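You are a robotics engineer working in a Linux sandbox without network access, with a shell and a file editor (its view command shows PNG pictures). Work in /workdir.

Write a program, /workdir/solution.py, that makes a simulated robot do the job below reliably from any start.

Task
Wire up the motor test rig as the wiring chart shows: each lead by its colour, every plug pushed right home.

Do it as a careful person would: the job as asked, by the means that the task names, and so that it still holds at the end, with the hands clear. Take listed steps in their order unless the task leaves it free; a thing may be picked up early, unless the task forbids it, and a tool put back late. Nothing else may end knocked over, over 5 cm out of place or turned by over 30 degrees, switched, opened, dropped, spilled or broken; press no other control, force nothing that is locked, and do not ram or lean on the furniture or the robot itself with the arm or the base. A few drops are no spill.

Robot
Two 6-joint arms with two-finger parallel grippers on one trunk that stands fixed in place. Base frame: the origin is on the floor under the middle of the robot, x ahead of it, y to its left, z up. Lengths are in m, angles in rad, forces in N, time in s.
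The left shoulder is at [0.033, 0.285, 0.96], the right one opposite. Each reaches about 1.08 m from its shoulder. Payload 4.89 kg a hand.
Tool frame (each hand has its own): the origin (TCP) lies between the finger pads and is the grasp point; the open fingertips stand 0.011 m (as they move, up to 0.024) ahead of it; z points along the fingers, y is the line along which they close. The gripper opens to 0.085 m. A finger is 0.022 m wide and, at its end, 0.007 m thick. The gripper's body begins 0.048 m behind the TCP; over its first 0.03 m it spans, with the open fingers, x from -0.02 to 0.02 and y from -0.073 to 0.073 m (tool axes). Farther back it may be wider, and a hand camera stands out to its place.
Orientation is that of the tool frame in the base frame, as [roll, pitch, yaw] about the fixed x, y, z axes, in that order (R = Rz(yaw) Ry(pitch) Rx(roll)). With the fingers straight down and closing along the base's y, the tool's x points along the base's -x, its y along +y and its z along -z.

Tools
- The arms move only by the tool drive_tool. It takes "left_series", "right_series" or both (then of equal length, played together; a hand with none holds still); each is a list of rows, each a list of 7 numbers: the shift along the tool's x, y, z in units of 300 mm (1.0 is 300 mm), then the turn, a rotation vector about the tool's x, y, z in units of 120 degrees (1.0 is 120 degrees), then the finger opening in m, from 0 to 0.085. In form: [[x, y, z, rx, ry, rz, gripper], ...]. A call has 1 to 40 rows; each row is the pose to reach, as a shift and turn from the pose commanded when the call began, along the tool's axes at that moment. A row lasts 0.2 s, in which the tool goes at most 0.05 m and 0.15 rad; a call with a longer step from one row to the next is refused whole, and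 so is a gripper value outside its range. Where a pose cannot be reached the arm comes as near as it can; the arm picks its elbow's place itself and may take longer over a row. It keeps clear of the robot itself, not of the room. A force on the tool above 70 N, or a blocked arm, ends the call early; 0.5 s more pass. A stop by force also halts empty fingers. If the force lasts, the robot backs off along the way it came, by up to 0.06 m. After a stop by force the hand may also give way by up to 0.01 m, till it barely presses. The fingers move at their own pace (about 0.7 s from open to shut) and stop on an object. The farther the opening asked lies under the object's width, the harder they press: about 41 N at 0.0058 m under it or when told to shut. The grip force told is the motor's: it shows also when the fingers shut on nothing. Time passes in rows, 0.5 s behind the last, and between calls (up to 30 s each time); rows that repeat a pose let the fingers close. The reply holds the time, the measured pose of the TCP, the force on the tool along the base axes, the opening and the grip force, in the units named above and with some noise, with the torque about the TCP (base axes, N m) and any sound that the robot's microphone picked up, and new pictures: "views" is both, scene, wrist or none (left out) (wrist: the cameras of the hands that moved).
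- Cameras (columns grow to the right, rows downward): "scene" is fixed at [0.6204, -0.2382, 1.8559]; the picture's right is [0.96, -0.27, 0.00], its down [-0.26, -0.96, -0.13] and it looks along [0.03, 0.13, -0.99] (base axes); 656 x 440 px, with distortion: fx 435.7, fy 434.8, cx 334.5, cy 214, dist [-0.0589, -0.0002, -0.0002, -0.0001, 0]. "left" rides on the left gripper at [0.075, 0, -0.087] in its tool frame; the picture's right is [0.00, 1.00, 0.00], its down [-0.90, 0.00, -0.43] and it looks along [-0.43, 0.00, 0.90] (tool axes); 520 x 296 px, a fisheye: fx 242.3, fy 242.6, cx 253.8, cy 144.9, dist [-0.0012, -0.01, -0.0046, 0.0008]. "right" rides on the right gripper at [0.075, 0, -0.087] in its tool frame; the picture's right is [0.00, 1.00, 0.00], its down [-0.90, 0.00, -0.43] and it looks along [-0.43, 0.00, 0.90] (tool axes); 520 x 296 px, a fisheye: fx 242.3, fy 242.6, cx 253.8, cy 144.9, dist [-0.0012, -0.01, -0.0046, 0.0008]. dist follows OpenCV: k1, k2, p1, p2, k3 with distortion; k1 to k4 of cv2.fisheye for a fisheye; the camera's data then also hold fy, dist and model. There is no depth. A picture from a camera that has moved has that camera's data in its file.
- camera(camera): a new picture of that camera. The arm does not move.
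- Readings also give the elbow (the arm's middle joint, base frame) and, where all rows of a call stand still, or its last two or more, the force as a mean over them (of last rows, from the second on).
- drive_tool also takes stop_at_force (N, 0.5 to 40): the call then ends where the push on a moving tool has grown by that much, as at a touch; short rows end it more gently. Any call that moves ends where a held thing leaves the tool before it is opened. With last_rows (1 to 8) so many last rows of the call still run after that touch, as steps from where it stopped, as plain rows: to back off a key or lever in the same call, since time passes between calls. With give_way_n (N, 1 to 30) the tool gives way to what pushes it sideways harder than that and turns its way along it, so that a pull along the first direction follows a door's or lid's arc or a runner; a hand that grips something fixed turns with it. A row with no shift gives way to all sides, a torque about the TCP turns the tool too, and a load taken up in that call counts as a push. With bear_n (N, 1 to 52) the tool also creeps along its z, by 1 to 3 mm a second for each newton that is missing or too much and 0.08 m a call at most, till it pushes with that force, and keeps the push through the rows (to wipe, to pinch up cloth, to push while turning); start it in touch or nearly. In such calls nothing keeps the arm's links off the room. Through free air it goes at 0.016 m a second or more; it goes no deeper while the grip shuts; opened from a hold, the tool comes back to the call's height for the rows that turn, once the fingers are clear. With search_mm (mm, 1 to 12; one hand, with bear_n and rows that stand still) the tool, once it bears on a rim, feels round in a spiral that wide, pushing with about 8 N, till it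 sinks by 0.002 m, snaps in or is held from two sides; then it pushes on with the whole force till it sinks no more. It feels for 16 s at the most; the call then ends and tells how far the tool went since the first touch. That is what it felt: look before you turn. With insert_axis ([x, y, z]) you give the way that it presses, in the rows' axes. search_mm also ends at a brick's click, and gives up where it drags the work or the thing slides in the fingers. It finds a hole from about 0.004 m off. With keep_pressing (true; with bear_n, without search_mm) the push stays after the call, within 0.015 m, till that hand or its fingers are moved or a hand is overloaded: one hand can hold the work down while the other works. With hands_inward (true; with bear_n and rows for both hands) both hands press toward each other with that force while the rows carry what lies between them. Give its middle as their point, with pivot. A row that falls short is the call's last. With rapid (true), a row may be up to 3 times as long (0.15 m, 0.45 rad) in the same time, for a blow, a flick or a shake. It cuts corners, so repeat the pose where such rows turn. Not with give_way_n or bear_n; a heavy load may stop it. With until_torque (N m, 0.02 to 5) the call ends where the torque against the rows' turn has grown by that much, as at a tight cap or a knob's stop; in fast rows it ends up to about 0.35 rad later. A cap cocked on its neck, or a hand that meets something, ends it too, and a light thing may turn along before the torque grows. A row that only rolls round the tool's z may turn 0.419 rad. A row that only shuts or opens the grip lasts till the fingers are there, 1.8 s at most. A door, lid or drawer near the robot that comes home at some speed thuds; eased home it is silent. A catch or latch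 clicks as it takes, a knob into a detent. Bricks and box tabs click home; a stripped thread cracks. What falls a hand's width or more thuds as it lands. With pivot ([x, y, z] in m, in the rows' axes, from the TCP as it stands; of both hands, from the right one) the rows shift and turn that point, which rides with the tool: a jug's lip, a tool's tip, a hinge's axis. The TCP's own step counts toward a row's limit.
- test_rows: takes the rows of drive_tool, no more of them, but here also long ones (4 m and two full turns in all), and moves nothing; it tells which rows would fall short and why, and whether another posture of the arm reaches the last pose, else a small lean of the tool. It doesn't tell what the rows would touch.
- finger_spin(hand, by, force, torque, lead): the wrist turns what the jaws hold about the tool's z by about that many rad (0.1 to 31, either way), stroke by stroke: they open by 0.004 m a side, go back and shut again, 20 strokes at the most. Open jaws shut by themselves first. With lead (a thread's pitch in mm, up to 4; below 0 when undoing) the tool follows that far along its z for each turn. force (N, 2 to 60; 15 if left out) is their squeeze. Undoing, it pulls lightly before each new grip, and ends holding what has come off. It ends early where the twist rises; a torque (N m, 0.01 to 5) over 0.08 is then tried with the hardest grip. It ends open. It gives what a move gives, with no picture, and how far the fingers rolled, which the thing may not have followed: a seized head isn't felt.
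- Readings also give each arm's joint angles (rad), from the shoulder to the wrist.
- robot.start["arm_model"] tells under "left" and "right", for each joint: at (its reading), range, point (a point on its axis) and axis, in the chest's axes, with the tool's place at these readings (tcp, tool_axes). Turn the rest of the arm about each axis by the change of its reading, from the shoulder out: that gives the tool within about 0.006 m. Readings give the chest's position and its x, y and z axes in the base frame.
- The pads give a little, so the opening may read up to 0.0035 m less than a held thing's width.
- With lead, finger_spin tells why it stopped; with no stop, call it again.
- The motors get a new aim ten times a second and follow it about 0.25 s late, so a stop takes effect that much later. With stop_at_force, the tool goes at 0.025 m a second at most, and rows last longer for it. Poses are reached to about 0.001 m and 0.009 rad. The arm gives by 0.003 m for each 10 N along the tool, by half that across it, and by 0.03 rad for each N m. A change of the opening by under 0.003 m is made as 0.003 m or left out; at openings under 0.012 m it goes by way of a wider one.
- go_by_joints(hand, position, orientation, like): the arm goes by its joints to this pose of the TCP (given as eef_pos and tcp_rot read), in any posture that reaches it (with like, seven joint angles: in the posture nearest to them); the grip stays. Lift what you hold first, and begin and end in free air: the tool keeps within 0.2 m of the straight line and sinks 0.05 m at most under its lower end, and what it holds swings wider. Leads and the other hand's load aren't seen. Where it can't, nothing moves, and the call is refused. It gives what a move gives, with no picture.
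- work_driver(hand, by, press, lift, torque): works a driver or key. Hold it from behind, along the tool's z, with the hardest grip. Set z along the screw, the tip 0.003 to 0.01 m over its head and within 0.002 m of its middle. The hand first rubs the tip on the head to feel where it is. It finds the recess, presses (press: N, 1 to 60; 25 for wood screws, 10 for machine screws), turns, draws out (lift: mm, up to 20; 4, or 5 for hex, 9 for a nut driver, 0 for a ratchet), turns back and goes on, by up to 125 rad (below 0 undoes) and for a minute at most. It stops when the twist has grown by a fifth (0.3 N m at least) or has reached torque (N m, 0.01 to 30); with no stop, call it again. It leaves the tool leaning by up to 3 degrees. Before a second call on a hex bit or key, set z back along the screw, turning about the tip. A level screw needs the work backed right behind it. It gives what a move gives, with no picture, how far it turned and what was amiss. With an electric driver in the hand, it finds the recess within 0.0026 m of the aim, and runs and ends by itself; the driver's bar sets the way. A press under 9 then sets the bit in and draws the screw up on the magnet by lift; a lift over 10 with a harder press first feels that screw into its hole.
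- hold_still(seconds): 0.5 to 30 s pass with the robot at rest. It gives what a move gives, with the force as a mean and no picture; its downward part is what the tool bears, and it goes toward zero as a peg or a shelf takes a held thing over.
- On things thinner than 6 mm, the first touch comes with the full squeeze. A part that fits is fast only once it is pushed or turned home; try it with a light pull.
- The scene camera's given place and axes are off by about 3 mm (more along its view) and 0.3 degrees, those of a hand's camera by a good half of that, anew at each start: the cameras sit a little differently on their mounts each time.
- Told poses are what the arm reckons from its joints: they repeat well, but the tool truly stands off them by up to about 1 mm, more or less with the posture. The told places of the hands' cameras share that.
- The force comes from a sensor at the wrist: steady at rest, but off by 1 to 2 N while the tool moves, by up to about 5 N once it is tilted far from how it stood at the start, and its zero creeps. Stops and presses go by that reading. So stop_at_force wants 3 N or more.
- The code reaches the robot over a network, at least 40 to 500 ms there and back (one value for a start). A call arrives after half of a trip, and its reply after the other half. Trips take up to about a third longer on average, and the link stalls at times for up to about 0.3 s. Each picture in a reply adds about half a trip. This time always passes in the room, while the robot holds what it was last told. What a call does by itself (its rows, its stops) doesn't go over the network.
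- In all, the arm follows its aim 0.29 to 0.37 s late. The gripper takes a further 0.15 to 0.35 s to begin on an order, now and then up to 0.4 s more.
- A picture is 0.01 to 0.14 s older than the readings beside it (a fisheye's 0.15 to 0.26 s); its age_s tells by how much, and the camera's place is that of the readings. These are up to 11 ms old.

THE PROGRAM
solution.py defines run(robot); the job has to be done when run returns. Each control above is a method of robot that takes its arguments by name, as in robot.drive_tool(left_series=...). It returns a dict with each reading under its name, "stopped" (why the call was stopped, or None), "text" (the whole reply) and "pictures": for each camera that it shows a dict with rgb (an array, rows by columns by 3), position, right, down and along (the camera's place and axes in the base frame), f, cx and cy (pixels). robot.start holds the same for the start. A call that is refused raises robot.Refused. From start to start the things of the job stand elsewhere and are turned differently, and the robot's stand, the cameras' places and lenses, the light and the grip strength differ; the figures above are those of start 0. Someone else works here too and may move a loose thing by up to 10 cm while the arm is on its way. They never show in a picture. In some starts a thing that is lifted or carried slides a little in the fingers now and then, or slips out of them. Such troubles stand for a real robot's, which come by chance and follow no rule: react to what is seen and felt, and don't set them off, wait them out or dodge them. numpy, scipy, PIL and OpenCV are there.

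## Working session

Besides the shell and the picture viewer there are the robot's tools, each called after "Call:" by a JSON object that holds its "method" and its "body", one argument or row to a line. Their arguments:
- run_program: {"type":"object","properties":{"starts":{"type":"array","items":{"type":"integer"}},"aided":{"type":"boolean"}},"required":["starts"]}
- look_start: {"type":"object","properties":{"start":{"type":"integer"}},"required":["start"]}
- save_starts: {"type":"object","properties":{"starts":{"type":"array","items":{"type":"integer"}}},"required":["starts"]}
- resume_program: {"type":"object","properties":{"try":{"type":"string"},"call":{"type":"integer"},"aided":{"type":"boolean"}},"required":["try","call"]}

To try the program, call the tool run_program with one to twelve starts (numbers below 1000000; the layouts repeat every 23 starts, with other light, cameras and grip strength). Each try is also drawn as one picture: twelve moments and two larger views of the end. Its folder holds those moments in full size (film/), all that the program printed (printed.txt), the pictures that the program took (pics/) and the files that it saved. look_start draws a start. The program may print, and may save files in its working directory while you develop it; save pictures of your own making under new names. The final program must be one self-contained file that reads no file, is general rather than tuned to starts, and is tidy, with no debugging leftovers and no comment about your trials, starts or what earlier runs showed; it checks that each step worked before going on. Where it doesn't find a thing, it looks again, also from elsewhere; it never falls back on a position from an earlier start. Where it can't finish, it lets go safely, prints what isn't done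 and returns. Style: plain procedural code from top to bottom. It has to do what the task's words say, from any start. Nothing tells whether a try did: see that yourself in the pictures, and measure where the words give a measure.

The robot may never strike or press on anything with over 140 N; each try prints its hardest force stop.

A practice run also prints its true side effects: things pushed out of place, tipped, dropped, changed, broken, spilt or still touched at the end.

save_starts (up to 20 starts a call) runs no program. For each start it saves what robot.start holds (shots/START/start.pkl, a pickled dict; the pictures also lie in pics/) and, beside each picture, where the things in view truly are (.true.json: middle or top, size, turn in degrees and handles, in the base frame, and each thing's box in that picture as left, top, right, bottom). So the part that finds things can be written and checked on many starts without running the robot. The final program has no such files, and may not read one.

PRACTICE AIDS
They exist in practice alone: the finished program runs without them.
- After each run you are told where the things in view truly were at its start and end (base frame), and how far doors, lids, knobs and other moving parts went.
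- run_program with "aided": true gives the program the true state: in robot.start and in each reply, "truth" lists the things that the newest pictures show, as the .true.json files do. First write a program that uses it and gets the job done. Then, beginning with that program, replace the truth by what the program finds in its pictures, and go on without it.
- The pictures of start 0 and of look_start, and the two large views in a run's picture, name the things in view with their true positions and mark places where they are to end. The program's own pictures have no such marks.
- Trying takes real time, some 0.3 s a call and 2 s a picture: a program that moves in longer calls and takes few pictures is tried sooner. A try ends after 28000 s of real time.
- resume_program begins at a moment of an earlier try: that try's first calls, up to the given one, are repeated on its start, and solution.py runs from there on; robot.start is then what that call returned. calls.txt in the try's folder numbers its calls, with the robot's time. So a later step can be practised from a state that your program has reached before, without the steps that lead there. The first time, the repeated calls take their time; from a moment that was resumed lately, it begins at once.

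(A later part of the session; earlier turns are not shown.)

View /workdir/tmp/a.png

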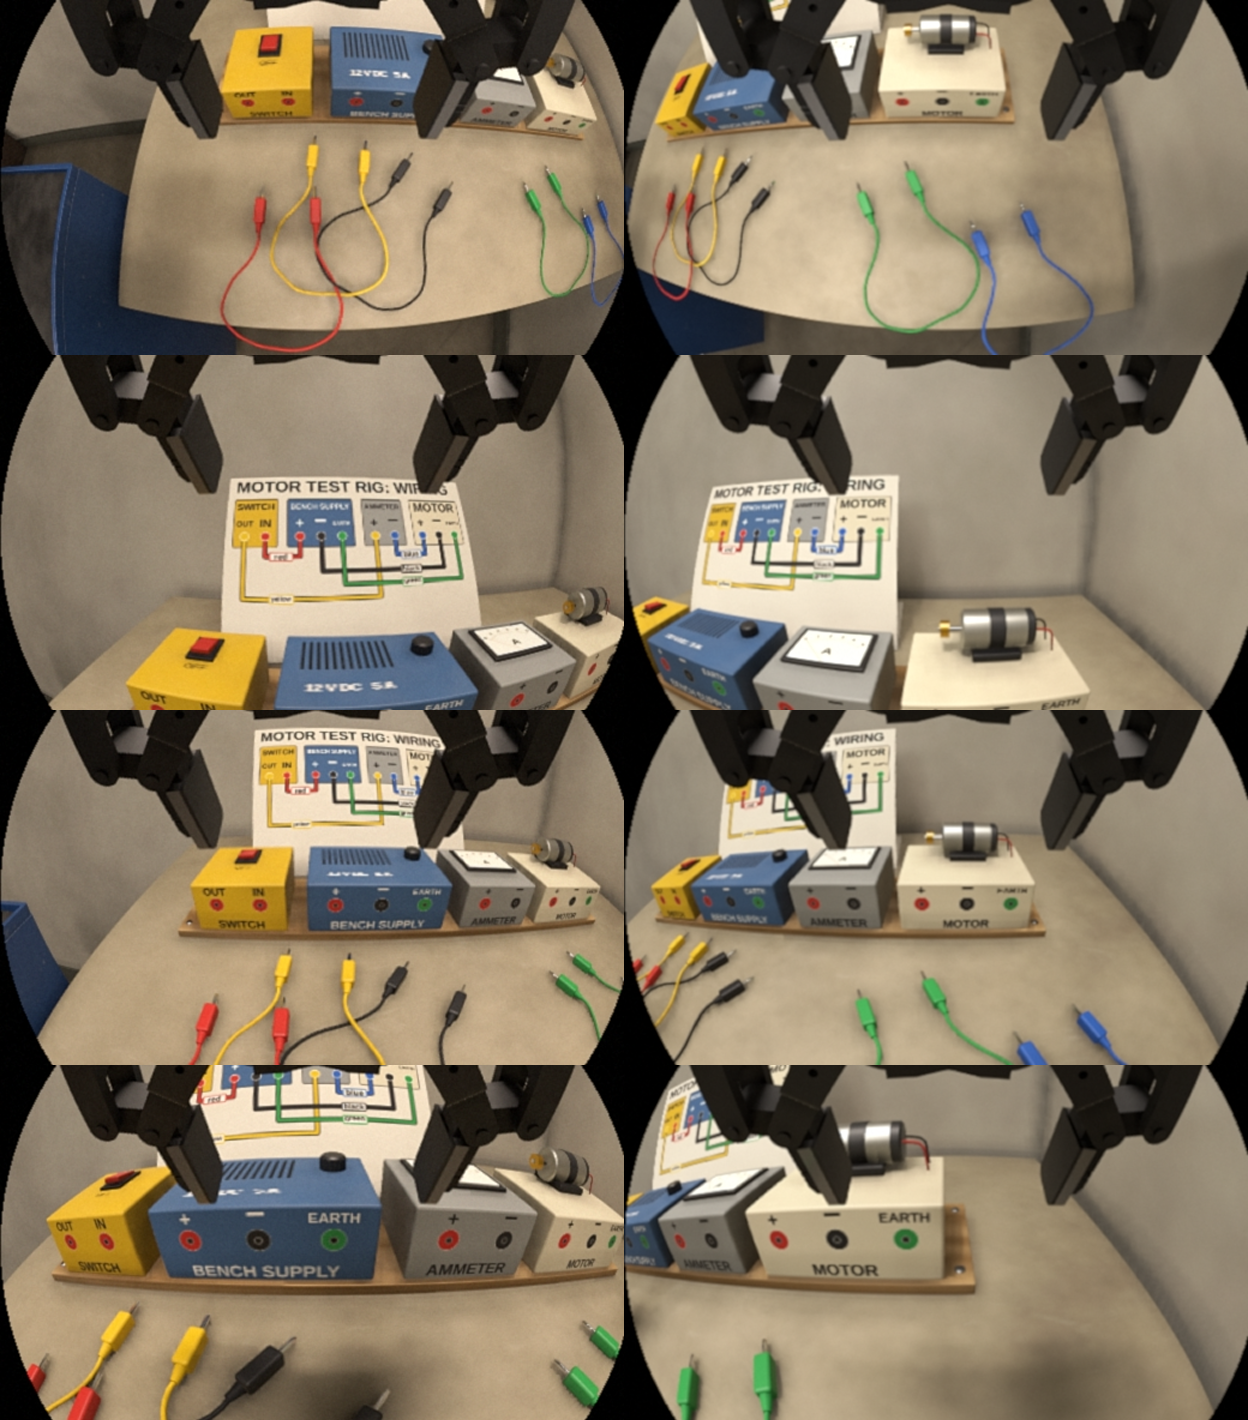

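Call:
{"method": "run_program", "body": {
  "starts": [2,3,4,5,6,7,8,9,10,11,12]
}}

```text
start 2: the program ran to its end; ended at 12 s after 5 calls; force stops 0; side effects: none; picture: runs/006_start2/film.png
truly, at the start (base frame, m): red lead middle [0.588, 0.255, 0.741]; red plug middle [0.69, 0.338, 0.747], turned -67.0 degrees; red plug middle [0.719, 0.272, 0.747], turned -67.0 degrees; yellow lead middle [0.64, 0.027, 0.743]; yellow plug middle [0.749, 0.102, 0.747], turned -71.0 degrees; yellow plug middle [0.772, 0.034, 0.747], turned -73.0 degrees; black lead middle [0.636, -0.075, 0.744]; black plug middle [0.763, -0.036, 0.747], turned -87.0 degrees; black plug middle [0.764, -0.108, 0.747], turned -89.0 degrees; green lead middle [0.657, -0.248, 0.743]; green plug middle [0.753, -0.157, 0.747], turned -62.0 degrees; green plug middle [0.786, -0.221, 0.747], turned -62.0 degrees; blue lead middle [0.634, -0.467, 0.743]; blue plug middle [0.744, -0.395, 0.747], turned -73.0 degrees; blue plug middle [0.766, -0.464, 0.747], turned -73.0 degrees
truly, at the end (base frame, m): red lead middle [0.588, 0.255, 0.741]; red plug middle [0.69, 0.338, 0.747], turned -67.0 degrees; red plug middle [0.719, 0.272, 0.747], turned -67.0 degrees; yellow lead middle [0.64, 0.027, 0.743]; yellow plug middle [0.749, 0.102, 0.747], turned -71.0 degrees; yellow plug middle [0.772, 0.034, 0.747], turned -73.0 degrees; black lead middle [0.636, -0.075, 0.744]; black plug middle [0.763, -0.036, 0.747], turned -87.0 degrees; black plug middle [0.764, -0.108, 0.747], turned -89.0 degrees; green lead middle [0.657, -0.248, 0.743]; green plug middle [0.753, -0.157, 0.747], turned -62.0 degrees; green plug middle [0.786, -0.221, 0.747], turned -62.0 degrees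; blue lead middle [0.634, -0.467, 0.743]; blue plug middle [0.744, -0.395, 0.747], turned -73.0 degrees; blue plug middle [0.766, -0.464, 0.747], turned -73.0 degrees; wiring chart middle [1.131, -0.098, 0.873], turned -89.0 degrees
top [0.7, 0.1496, 1.0198] [0.6999, -0.2994, 1.0198] None
chart [0.7997, 0.1, 1.0003] [0.7999, -0.2507, 1.0008] None
over [0.6803, 0.12, 0.9502] [0.6798, -0.269, 0.9504] None
close1 [0.79, 0.0002, 0.8698] [0.7898, -0.381, 0.8693] None
close2 [0.7905, 0.1504, 0.8701] [0.7901, -0.1991, 0.8704] None

start 3: the program ran to its end; ended at 12 s after 5 calls; force stops 0; side effects: none; picture: runs/006_start3/film.png
truly, at the start (base frame, m): red lead middle [0.605, 0.211, 0.743]; red plug middle [0.686, 0.315, 0.747], turned -53.0 degrees; red plug middle [0.729, 0.257, 0.747], turned -54.0 degrees; yellow lead middle [0.657, 0.178, 0.743]; yellow plug middle [0.784, 0.145, 0.747], turned -119.0 degrees; yellow plug middle [0.749, 0.083, 0.747], turned -118.0 degrees; black lead middle [0.67, -0.063, 0.744]; black plug middle [0.787, -0.003, 0.747], turned -78.0 degrees; black plug middle [0.802, -0.073, 0.747], turned -78.0 degrees; green lead middle [0.609, -0.132, 0.742]; green plug middle [0.741, -0.129, 0.747], turned -105.0 degrees; green plug middle [0.723, -0.198, 0.747], turned -105.0 degrees; blue lead middle [0.641, -0.47, 0.743]; blue plug middle [0.725, -0.368, 0.747], turned -55.0 degrees; blue plug middle [0.766, -0.427, 0.747], turned -55.0 degrees
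truly, at the end (base frame, m): red lead middle [0.605, 0.211, 0.743]; red plug middle [0.686, 0.315, 0.747], turned -53.0 degrees; red plug middle [0.729, 0.257, 0.747], turned -54.0 degrees; yellow lead middle [0.657, 0.178, 0.743]; yellow plug middle [0.784, 0.145, 0.747], turned -119.0 degrees; yellow plug middle [0.749, 0.083, 0.747], turned -118.0 degrees; black lead middle [0.67, -0.063, 0.744]; black plug middle [0.787, -0.003, 0.747], turned -78.0 degrees; black plug middle [0.802, -0.073, 0.747], turned -78.0 degrees; green lead middle [0.609, -0.132, 0.742]; green plug middle [0.741, -0.129, 0.747], turned -105.0 degrees; green plug middle [0.723, -0.198, 0.747], turned -105.0 degrees; blue lead middle [0.641, -0.47, 0.743]; blue plug middle [0.725, -0.368, 0.747], turned -55.0 degrees; blue plug middle [0.766, -0.427, 0.747], turned -55.0 degrees; wiring chart middle [1.154, -0.009, 0.873], turned -90.0 degrees
top [0.6999, 0.1497, 1.0198] [0.6996, -0.2995, 1.0199] None
chart [0.8001, 0.1002, 1.0] [0.8012, -0.2507, 1.0004] None
over [0.6796, 0.1198, 0.9499] [0.6787, -0.2696, 0.9499] None
close1 [0.7898, -0.0, 0.8701] [0.79, -0.3806, 0.8697] None
close2 [0.7905, 0.1494, 0.8701] [0.7906, -0.1996, 0.8703] None

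start 4: the program ran to its end; ended at 12 s after 5 calls; force stops 0; side effects: none; picture: runs/006_start4/film.png
truly, at the start (base frame, m): red lead middle [0.606, 0.386, 0.742]; red plug middle [0.732, 0.346, 0.747], turned -123.0 degrees; red plug middle [0.692, 0.286, 0.747], turned -123.0 degrees; yellow lead middle [0.679, 0.154, 0.743]; yellow plug middle [0.811, 0.159, 0.747], turned -104.0 degrees; yellow plug middle [0.794, 0.089, 0.747], turned -104.0 degrees; black lead middle [0.663, -0.074, 0.743]; black plug middle [0.764, 0.004, 0.747], turned -71.0 degrees; black plug middle [0.8, -0.064, 0.747], turned -70.0 degrees; green lead middle [0.633, -0.09, 0.743]; green plug middle [0.754, -0.143, 0.747], turned -125.0 degrees; green plug middle [0.711, -0.199, 0.747], turned -127.0 degrees; blue lead middle [0.643, -0.31, 0.743]; blue plug middle [0.774, -0.293, 0.747], turned -99.0 degrees; blue plug middle [0.763, -0.364, 0.747], turned -99.0 degrees
truly, at the end (base frame, m): red lead middle [0.606, 0.386, 0.742]; red plug middle [0.732, 0.346, 0.747], turned -123.0 degrees; red plug middle [0.692, 0.286, 0.747], turned -123.0 degrees; yellow lead middle [0.679, 0.154, 0.743]; yellow plug middle [0.811, 0.159, 0.747], turned -104.0 degrees; yellow plug middle [0.794, 0.089, 0.747], turned -104.0 degrees; black lead middle [0.663, -0.074, 0.743]; black plug middle [0.764, 0.004, 0.747], turned -71.0 degrees; black plug middle [0.8, -0.064, 0.747], turned -70.0 degrees; green lead middle [0.633, -0.09, 0.743]; green plug middle [0.754, -0.143, 0.747], turned -125.0 degrees; green plug middle [0.711, -0.199, 0.747], turned -127.0 degrees; blue lead middle [0.643, -0.31, 0.743]; blue plug middle [0.774, -0.293, 0.747], turned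 -99.0 degrees; blue plug middle [0.763, -0.364, 0.747], turned -99.0 degrees; wiring chart middle [1.137, 0.004, 0.873], turned -92.0 degrees
top [0.6996, 0.1498, 1.0198] [0.7002, -0.2997, 1.0202] None
chart [0.8005, 0.1, 1.0001] [0.7996, -0.2501, 1.0005] None
over [0.68, 0.1207, 0.9505] [0.68, -0.2708, 0.9502] None
close1 [0.7891, -0.0001, 0.8687] [0.7905, -0.3789, 0.8688] None
close2 [0.7913, 0.15, 0.8703] [0.7896, -0.2001, 0.8709] None

start 5: the program ran to its end; ended at 14 s after 5 calls; force stops 0; side effects: none; picture: runs/006_start5/film.png
truly, at the start (base frame, m): red lead middle [0.56, 0.277, 0.736]; red plug middle [0.684, 0.32, 0.747], turned -87.0 degrees; red plug middle [0.688, 0.248, 0.747], turned -87.0 degrees; yellow lead middle [0.654, 0.026, 0.744]; yellow plug middle [0.759, 0.108, 0.747], turned -65.0 degrees; yellow plug middle [0.785, 0.038, 0.747], turned -68.0 degrees; black lead middle [0.672, -0.099, 0.745]; black plug middle [0.788, -0.04, 0.747], turned -80.0 degrees; black plug middle [0.805, -0.111, 0.747], turned -79.0 degrees; green lead middle [0.67, -0.203, 0.743]; green plug middle [0.802, -0.207, 0.747], turned -108.0 degrees; green plug middle [0.78, -0.276, 0.747], turned -108.0 degrees; blue lead middle [0.71, -0.496, 0.743]; blue plug middle [0.822, -0.426, 0.747], turned -74.0 degrees; blue plug middle [0.842, -0.495, 0.747], turned -74.0 degrees
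truly, at the end (base frame, m): red lead middle [0.56, 0.277, 0.736]; red plug middle [0.684, 0.32, 0.747], turned -87.0 degrees; red plug middle [0.688, 0.248, 0.747], turned -87.0 degrees; yellow lead middle [0.654, 0.026, 0.744]; yellow plug middle [0.759, 0.108, 0.747], turned -65.0 degrees; yellow plug middle [0.785, 0.038, 0.747], turned -68.0 degrees; black lead middle [0.672, -0.099, 0.745]; black plug middle [0.788, -0.04, 0.747], turned -80.0 degrees; black plug middle [0.805, -0.111, 0.747], turned -79.0 degrees; green lead middle [0.67, -0.203, 0.743]; green plug middle [0.802, -0.207, 0.747], turned -108.0 degrees; green plug middle [0.78, -0.276, 0.747], turned -108.0 degrees; blue lead middle [0.71, -0.496, 0.743]; blue plug middle [0.822, -0.426, 0.747], turned -74.0 degrees; blue plug middle [0.842, -0.495, 0.747], turned -74.0 degrees; wiring chart middle [1.164, -0.015, 0.873], turned -90.0 degrees
top [0.7001, 0.1496, 1.0201] [0.7002, -0.2995, 1.0195] None
chart [0.8, 0.1005, 0.9996] [0.7996, -0.2501, 1.0005] None
over [0.6799, 0.1198, 0.9504] [0.6806, -0.2703, 0.9504] None
close1 [0.7899, -0.0, 0.8691] [0.7896, -0.38, 0.8692] None
close2 [0.789, 0.1499, 0.8709] [0.7896, -0.2001, 0.8692] None

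start 6: the program ran to its end; ended at 11 s after 5 calls; force stops 0; side effects: none; picture: runs/006_start6/film.png
truly, at the start (base frame, m): red lead middle [0.61, 0.235, 0.742]; red plug middle [0.717, 0.312, 0.747], turned -70.0 degrees; red plug middle [0.741, 0.244, 0.747], turned -70.0 degrees; yellow lead middle [0.634, 0.012, 0.743]; yellow plug middle [0.722, 0.11, 0.747], turned -58.0 degrees; yellow plug middle [0.76, 0.049, 0.747], turned -58.0 degrees; black lead middle [0.63, -0.048, 0.744]; black plug middle [0.755, -0.004, 0.747], turned -87.0 degrees; black plug middle [0.759, -0.076, 0.747], turned -87.0 degrees; green lead middle [0.588, -0.234, 0.741]; green plug middle [0.694, -0.155, 0.747], turned -69.0 degrees; green plug middle [0.719, -0.222, 0.747], turned -69.0 degrees; blue lead middle [0.67, -0.383, 0.743]; blue plug middle [0.8, -0.409, 0.747], turned -117.0 degrees; blue plug middle [0.766, -0.473, 0.747], turned -117.0 degrees
truly, at the end (base frame, m): red lead middle [0.61, 0.235, 0.742]; red plug middle [0.717, 0.312, 0.747], turned -70.0 degrees; red plug middle [0.741, 0.244, 0.747], turned -70.0 degrees; yellow lead middle [0.634, 0.012, 0.743]; yellow plug middle [0.722, 0.11, 0.747], turned -58.0 degrees; yellow plug middle [0.76, 0.049, 0.747], turned -58.0 degrees; black lead middle [0.63, -0.048, 0.744]; black plug middle [0.755, -0.004, 0.747], turned -87.0 degrees; black plug middle [0.759, -0.076, 0.747], turned -87.0 degrees; green lead middle [0.588, -0.234, 0.741]; green plug middle [0.694, -0.155, 0.747], turned -69.0 degrees; green plug middle [0.719, -0.222, 0.747], turned -69.0 degrees; blue lead middle [0.67, -0.383, 0.743]; blue plug middle [0.8, -0.409, 0.747], turned -117.0 degrees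; blue plug middle [0.766, -0.473, 0.747], turned -117.0 degrees; wiring chart middle [1.143, -0.04, 0.873], turned -91.0 degrees
top [0.6996, 0.15, 1.0204] [0.6999, -0.3002, 1.02] None
chart [0.8004, 0.0994, 0.9996] [0.8, -0.2496, 0.9994] None
over [0.68, 0.1209, 0.9496] [0.6796, -0.2704, 0.95] None
close1 [0.789, -0.0003, 0.87] [0.7902, -0.3806, 0.8707] None
close2 [0.79, 0.1495, 0.8698] [0.7902, -0.1993, 0.8701] None

start 7: the program ran to its end; ended at 13 s after 5 calls; force stops 0; side effects: none; picture: runs/006_start7/film.png
truly, at the start (base frame, m): red lead middle [0.652, 0.336, 0.743]; red plug middle [0.777, 0.295, 0.747], turned -124.0 degrees; red plug middle [0.737, 0.235, 0.747], turned -124.0 degrees; yellow lead middle [0.663, 0.08, 0.743]; yellow plug middle [0.788, 0.121, 0.747], turned -88.0 degrees; yellow plug middle [0.791, 0.049, 0.747], turned -88.0 degrees; black lead middle [0.645, -0.125, 0.743]; black plug middle [0.743, -0.037, 0.747], turned -64.0 degrees; black plug middle [0.774, -0.101, 0.747], turned -64.0 degrees; green lead middle [0.65, -0.317, 0.743]; green plug middle [0.743, -0.224, 0.747], turned -61.0 degrees; green plug middle [0.778, -0.287, 0.747], turned -61.0 degrees; blue lead middle [0.667, -0.362, 0.744]; blue plug middle [0.797, -0.344, 0.747], turned -97.0 degrees; blue plug middle [0.788, -0.416, 0.747], turned -97.0 degrees
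truly, at the end (base frame, m): red lead middle [0.652, 0.336, 0.743]; red plug middle [0.777, 0.295, 0.747], turned -124.0 degrees; red plug middle [0.737, 0.235, 0.747], turned -124.0 degrees; yellow lead middle [0.663, 0.08, 0.743]; yellow plug middle [0.788, 0.121, 0.747], turned -88.0 degrees; yellow plug middle [0.791, 0.049, 0.747], turned -88.0 degrees; black lead middle [0.645, -0.125, 0.743]; black plug middle [0.743, -0.037, 0.747], turned -64.0 degrees; black plug middle [0.774, -0.101, 0.747], turned -64.0 degrees; green lead middle [0.65, -0.317, 0.743]; green plug middle [0.743, -0.224, 0.747], turned -61.0 degrees; green plug middle [0.778, -0.287, 0.747], turned -61.0 degrees; blue lead middle [0.667, -0.362, 0.744]; blue plug middle [0.797, -0.344, 0.747], turned -97.0 degrees; blue plug middle [0.788, -0.416, 0.747], turned -97.0 degrees; wiring chart middle [1.13, 0.045, 0.873], turned -91.0 degrees
top [0.6995, 0.15, 1.0198] [0.7002, -0.3007, 1.0194] None
chart [0.8001, 0.1001, 1.0008] [0.7999, -0.2494, 1.0004] None
over [0.6805, 0.1195, 0.9492] [0.6795, -0.2695, 0.9502] None
close1 [0.7901, -0.0006, 0.8699] [0.7896, -0.3812, 0.8693] None
close2 [0.79, 0.1499, 0.8701] [0.7901, -0.1994, 0.8703] None

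start 8: the program ran to its end; ended at 11 s after 5 calls; force stops 0; side effects: none; picture: runs/006_start8/film.png
truly, at the start (base frame, m): red lead middle [0.622, 0.306, 0.743]; red plug middle [0.749, 0.272, 0.747], turned -121.0 degrees; red plug middle [0.713, 0.21, 0.747], turned -121.0 degrees; yellow lead middle [0.658, -0.009, 0.744]; yellow plug middle [0.766, 0.067, 0.747], turned -71.0 degrees; yellow plug middle [0.79, -0.001, 0.747], turned -71.0 degrees; black lead middle [0.665, -0.123, 0.743]; black plug middle [0.782, -0.063, 0.747], turned -79.0 degrees; black plug middle [0.796, -0.134, 0.747], turned -79.0 degrees; green lead middle [0.614, -0.283, 0.742]; green plug middle [0.732, -0.224, 0.747], turned -80.0 degrees; green plug middle [0.745, -0.295, 0.747], turned -80.0 degrees; blue lead middle [0.672, -0.363, 0.744]; blue plug middle [0.803, -0.372, 0.747], turned -109.0 degrees; blue plug middle [0.779, -0.44, 0.747], turned -109.0 degrees
truly, at the end (base frame, m): red lead middle [0.622, 0.306, 0.743]; red plug middle [0.749, 0.272, 0.747], turned -121.0 degrees; red plug middle [0.713, 0.21, 0.747], turned -121.0 degrees; yellow lead middle [0.658, -0.009, 0.744]; yellow plug middle [0.766, 0.067, 0.747], turned -71.0 degrees; yellow plug middle [0.79, -0.001, 0.747], turned -71.0 degrees; black lead middle [0.665, -0.123, 0.743]; black plug middle [0.782, -0.063, 0.747], turned -79.0 degrees; black plug middle [0.796, -0.134, 0.747], turned -79.0 degrees; green lead middle [0.614, -0.283, 0.742]; green plug middle [0.732, -0.224, 0.747], turned -80.0 degrees; green plug middle [0.745, -0.295, 0.747], turned -80.0 degrees; blue lead middle [0.672, -0.363, 0.744]; blue plug middle [0.803, -0.372, 0.747],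 turned -109.0 degrees; blue plug middle [0.779, -0.44, 0.747], turned -109.0 degrees; wiring chart middle [1.132, -0.025, 0.873], turned -88.0 degrees
top [0.7003, 0.1501, 1.0195] [0.6999, -0.3, 1.0194] None
chart [0.7991, 0.0996, 1.0003] [0.8003, -0.2498, 1.0006] None
over [0.6806, 0.1197, 0.9499] [0.6801, -0.2707, 0.9505] None
close1 [0.7898, 0.0, 0.8698] [0.7897, -0.3796, 0.8692] None
close2 [0.7906, 0.1498, 0.8701] [0.7904, -0.1999, 0.8699] None

start 9: the program ran to its end; ended at 12 s after 5 calls; force stops 0; side effects: none; picture: runs/006_start9/film.png
truly, at the start (base frame, m): red lead middle [0.595, 0.269, 0.742]; red plug middle [0.706, 0.339, 0.747], turned -74.0 degrees; red plug middle [0.727, 0.27, 0.747], turned -74.0 degrees; yellow lead middle [0.665, 0.083, 0.743]; yellow plug middle [0.779, 0.149, 0.747], turned -76.0 degrees; yellow plug middle [0.796, 0.079, 0.747], turned -76.0 degrees; black lead middle [0.681, -0.118, 0.743]; black plug middle [0.802, -0.066, 0.747], turned -84.0 degrees; black plug middle [0.811, -0.137, 0.747], turned -83.0 degrees; green lead middle [0.666, -0.184, 0.744]; green plug middle [0.794, -0.2, 0.747], turned -113.0 degrees; green plug middle [0.77, -0.267, 0.747], turned -107.0 degrees; blue lead middle [0.664, -0.457, 0.743]; blue plug middle [0.771, -0.38, 0.747], turned -70.0 degrees; blue plug middle [0.795, -0.447, 0.747], turned -70.0 degrees
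truly, at the end (base frame, m): red lead middle [0.595, 0.269, 0.742]; red plug middle [0.706, 0.339, 0.747], turned -74.0 degrees; red plug middle [0.727, 0.27, 0.747], turned -74.0 degrees; yellow lead middle [0.665, 0.083, 0.743]; yellow plug middle [0.779, 0.149, 0.747], turned -76.0 degrees; yellow plug middle [0.796, 0.079, 0.747], turned -76.0 degrees; black lead middle [0.681, -0.118, 0.743]; black plug middle [0.802, -0.066, 0.747], turned -84.0 degrees; black plug middle [0.811, -0.137, 0.747], turned -83.0 degrees; green lead middle [0.666, -0.184, 0.744]; green plug middle [0.794, -0.2, 0.747], turned -113.0 degrees; green plug middle [0.77, -0.267, 0.747], turned -107.0 degrees; blue lead middle [0.664, -0.457, 0.743]; blue plug middle [0.771, -0.38, 0.747], turned -70.0 degrees; blue plug middle [0.795, -0.447, 0.747], turned -70.0 degrees; wiring chart middle [1.159, 0.01, 0.873], turned -92.0 degrees
top [0.7002, 0.1494, 1.0203] [0.7, -0.3002, 1.0198] None
chart [0.7997, 0.1004, 1.0001] [0.7996, -0.2497, 0.9999] None
over [0.68, 0.1206, 0.9503] [0.6806, -0.2706, 0.9499] None
close1 [0.789, -0.0005, 0.8694] [0.7899, -0.3794, 0.8701] None
close2 [0.791, 0.1506, 0.8704] [0.7904, -0.1993, 0.8704] None

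start 10: the program ran to its end; ended at 12 s after 5 calls; force stops 0; side effects: none; picture: runs/006_start10/film.png
truly, at the start (base frame, m): red lead middle [0.642, 0.312, 0.743]; red plug middle [0.759, 0.373, 0.747], turned -78.0 degrees; red plug middle [0.773, 0.301, 0.747], turned -77.0 degrees; yellow lead middle [0.674, 0.199, 0.743]; yellow plug middle [0.802, 0.223, 0.747], turned -93.0 degrees; yellow plug middle [0.799, 0.151, 0.747], turned -92.0 degrees; black lead middle [0.636, -0.056, 0.743]; black plug middle [0.731, 0.036, 0.747], turned -62.0 degrees; black plug middle [0.765, -0.028, 0.747], turned -62.0 degrees; green lead middle [0.607, -0.241, 0.742]; green plug middle [0.706, -0.155, 0.747], turned -65.0 degrees; green plug middle [0.737, -0.22, 0.747], turned -66.0 degrees; blue lead middle [0.658, -0.297, 0.744]; blue plug middle [0.789, -0.32, 0.747], turned -115.0 degrees; blue plug middle [0.757, -0.385, 0.747], turned -115.0 degrees
truly, at the end (base frame, m): red lead middle [0.642, 0.312, 0.743]; red plug middle [0.759, 0.373, 0.747], turned -78.0 degrees; red plug middle [0.773, 0.301, 0.747], turned -77.0 degrees; yellow lead middle [0.674, 0.199, 0.743]; yellow plug middle [0.802, 0.223, 0.747], turned -93.0 degrees; yellow plug middle [0.799, 0.151, 0.747], turned -92.0 degrees; black lead middle [0.636, -0.056, 0.743]; black plug middle [0.731, 0.036, 0.747], turned -62.0 degrees; black plug middle [0.765, -0.028, 0.747], turned -62.0 degrees; green lead middle [0.607, -0.241, 0.742]; green plug middle [0.706, -0.155, 0.747], turned -65.0 degrees; green plug middle [0.737, -0.22, 0.747], turned -66.0 degrees; blue lead middle [0.658, -0.297, 0.744]; blue plug middle [0.789, -0.32, 0.747], turned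 -115.0 degrees; blue plug middle [0.757, -0.385, 0.747], turned -115.0 degrees; wiring chart middle [1.13, -0.025, 0.873], turned -90.0 degrees
top [0.6998, 0.1499, 1.0196] [0.6996, -0.2998, 1.0203] None
chart [0.8002, 0.0997, 1.0004] [0.8001, -0.25, 0.9996] None
over [0.6797, 0.1198, 0.9499] [0.6801, -0.2702, 0.95] None
close1 [0.7906, 0.001, 0.8691] [0.7906, -0.3799, 0.87] None
close2 [0.791, 0.1498, 0.8706] [0.7902, -0.2001, 0.8699] None

start 11: the program ran to its end; ended at 12 s after 5 calls; force stops 0; side effects: none; picture: runs/006_start11/film.png
truly, at the start (base frame, m): red lead middle [0.677, 0.347, 0.743]; red plug middle [0.809, 0.348, 0.747], turned -105.0 degrees; red plug middle [0.79, 0.279, 0.747], turned -105.0 degrees; yellow lead middle [0.637, 0.114, 0.744]; yellow plug middle [0.765, 0.153, 0.747], turned -88.0 degrees; yellow plug middle [0.763, 0.077, 0.747], turned -91.0 degrees; black lead middle [0.66, 0.017, 0.743]; black plug middle [0.789, -0.006, 0.747], turned -116.0 degrees; black plug middle [0.757, -0.071, 0.747], turned -116.0 degrees; green lead middle [0.608, -0.242, 0.742]; green plug middle [0.712, -0.161, 0.747], turned -68.0 degrees; green plug middle [0.739, -0.228, 0.747], turned -68.0 degrees; blue lead middle [0.537, -0.365, 0.728]; blue plug middle [0.663, -0.337, 0.747], turned -93.0 degrees; blue plug middle [0.659, -0.408, 0.747], turned -93.0 degrees
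truly, at the end (base frame, m): red lead middle [0.677, 0.347, 0.743]; red plug middle [0.809, 0.348, 0.747], turned -105.0 degrees; red plug middle [0.79, 0.279, 0.747], turned -105.0 degrees; yellow lead middle [0.637, 0.114, 0.744]; yellow plug middle [0.765, 0.153, 0.747], turned -88.0 degrees; yellow plug middle [0.763, 0.077, 0.747], turned -91.0 degrees; black lead middle [0.66, 0.017, 0.743]; black plug middle [0.789, -0.006, 0.747], turned -116.0 degrees; black plug middle [0.757, -0.071, 0.747], turned -116.0 degrees; green lead middle [0.608, -0.242, 0.742]; green plug middle [0.712, -0.161, 0.747], turned -68.0 degrees; green plug middle [0.739, -0.228, 0.747], turned -68.0 degrees; blue lead middle [0.537, -0.365, 0.728]; blue plug middle [0.663, -0.337, 0.747], turned -93.0 degrees; blue plug middle [0.659, -0.408, 0.747], turned -93.0 degrees; wiring chart middle [1.141, -0.018, 0.873], turned -87.0 degrees
top [0.7, 0.1497, 1.0202] [0.7002, -0.2998, 1.0198] None
chart [0.7998, 0.1003, 0.9995] [0.7994, -0.2496, 1.0002] None
over [0.68, 0.1199, 0.9498] [0.6803, -0.2706, 0.9502] None
close1 [0.79, 0.0001, 0.8693] [0.79, -0.3794, 0.8697] None
close2 [0.791, 0.1496, 0.8703] [0.7899, -0.2001, 0.8696] None

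start 12: the program ran to its end; ended at 11 s after 5 calls; force stops 0; side effects: none; picture: runs/006_start12/film.png
truly, at the start (base frame, m): red lead middle [0.611, 0.324, 0.742]; red plug middle [0.742, 0.337, 0.747], turned -100.0 degrees; red plug middle [0.729, 0.266, 0.747], turned -100.0 degrees; yellow lead middle [0.66, 0.007, 0.743]; yellow plug middle [0.736, 0.114, 0.747], turned -51.0 degrees; yellow plug middle [0.781, 0.058, 0.747], turned -50.0 degrees; black lead middle [0.649, -0.125, 0.744]; black plug middle [0.753, -0.043, 0.747], turned -67.0 degrees; black plug middle [0.78, -0.111, 0.747], turned -68.0 degrees; green lead middle [0.671, -0.284, 0.743]; green plug middle [0.791, -0.23, 0.747], turned -81.0 degrees; green plug middle [0.802, -0.301, 0.747], turned -81.0 degrees; blue lead middle [0.731, -0.422, 0.743]; blue plug middle [0.862, -0.432, 0.747], turned -110.0 degrees; blue plug middle [0.837, -0.5, 0.747], turned -110.0 degrees
truly, at the end (base frame, m): red lead middle [0.611, 0.324, 0.742]; red plug middle [0.742, 0.337, 0.747], turned -100.0 degrees; red plug middle [0.729, 0.266, 0.747], turned -100.0 degrees; yellow lead middle [0.66, 0.007, 0.743]; yellow plug middle [0.736, 0.114, 0.747], turned -51.0 degrees; yellow plug middle [0.781, 0.058, 0.747], turned -50.0 degrees; black lead middle [0.649, -0.125, 0.744]; black plug middle [0.753, -0.043, 0.747], turned -67.0 degrees; black plug middle [0.78, -0.111, 0.747], turned -68.0 degrees; green lead middle [0.671, -0.284, 0.743]; green plug middle [0.791, -0.23, 0.747], turned -81.0 degrees; green plug middle [0.802, -0.301, 0.747], turned -81.0 degrees; blue lead middle [0.731, -0.422, 0.743]; blue plug middle [0.862, -0.432, 0.747], turned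 -110.0 degrees; blue plug middle [0.837, -0.5, 0.747], turned -110.0 degrees; wiring chart middle [1.151, 0.057, 0.873], turned -86.0 degrees
top [0.7005, 0.1503, 1.0198] [0.6999, -0.3003, 1.0195] None
chart [0.7991, 0.0996, 0.9996] [0.7999, -0.2499, 1.0006] None
over [0.6801, 0.12, 0.9503] [0.6801, -0.2699, 0.9502] None
close1 [0.7897, -0.0003, 0.8697] [0.7901, -0.3799, 0.8693] None
close2 [0.7901, 0.1505, 0.8701] [0.79, -0.2001, 0.8695] None
```

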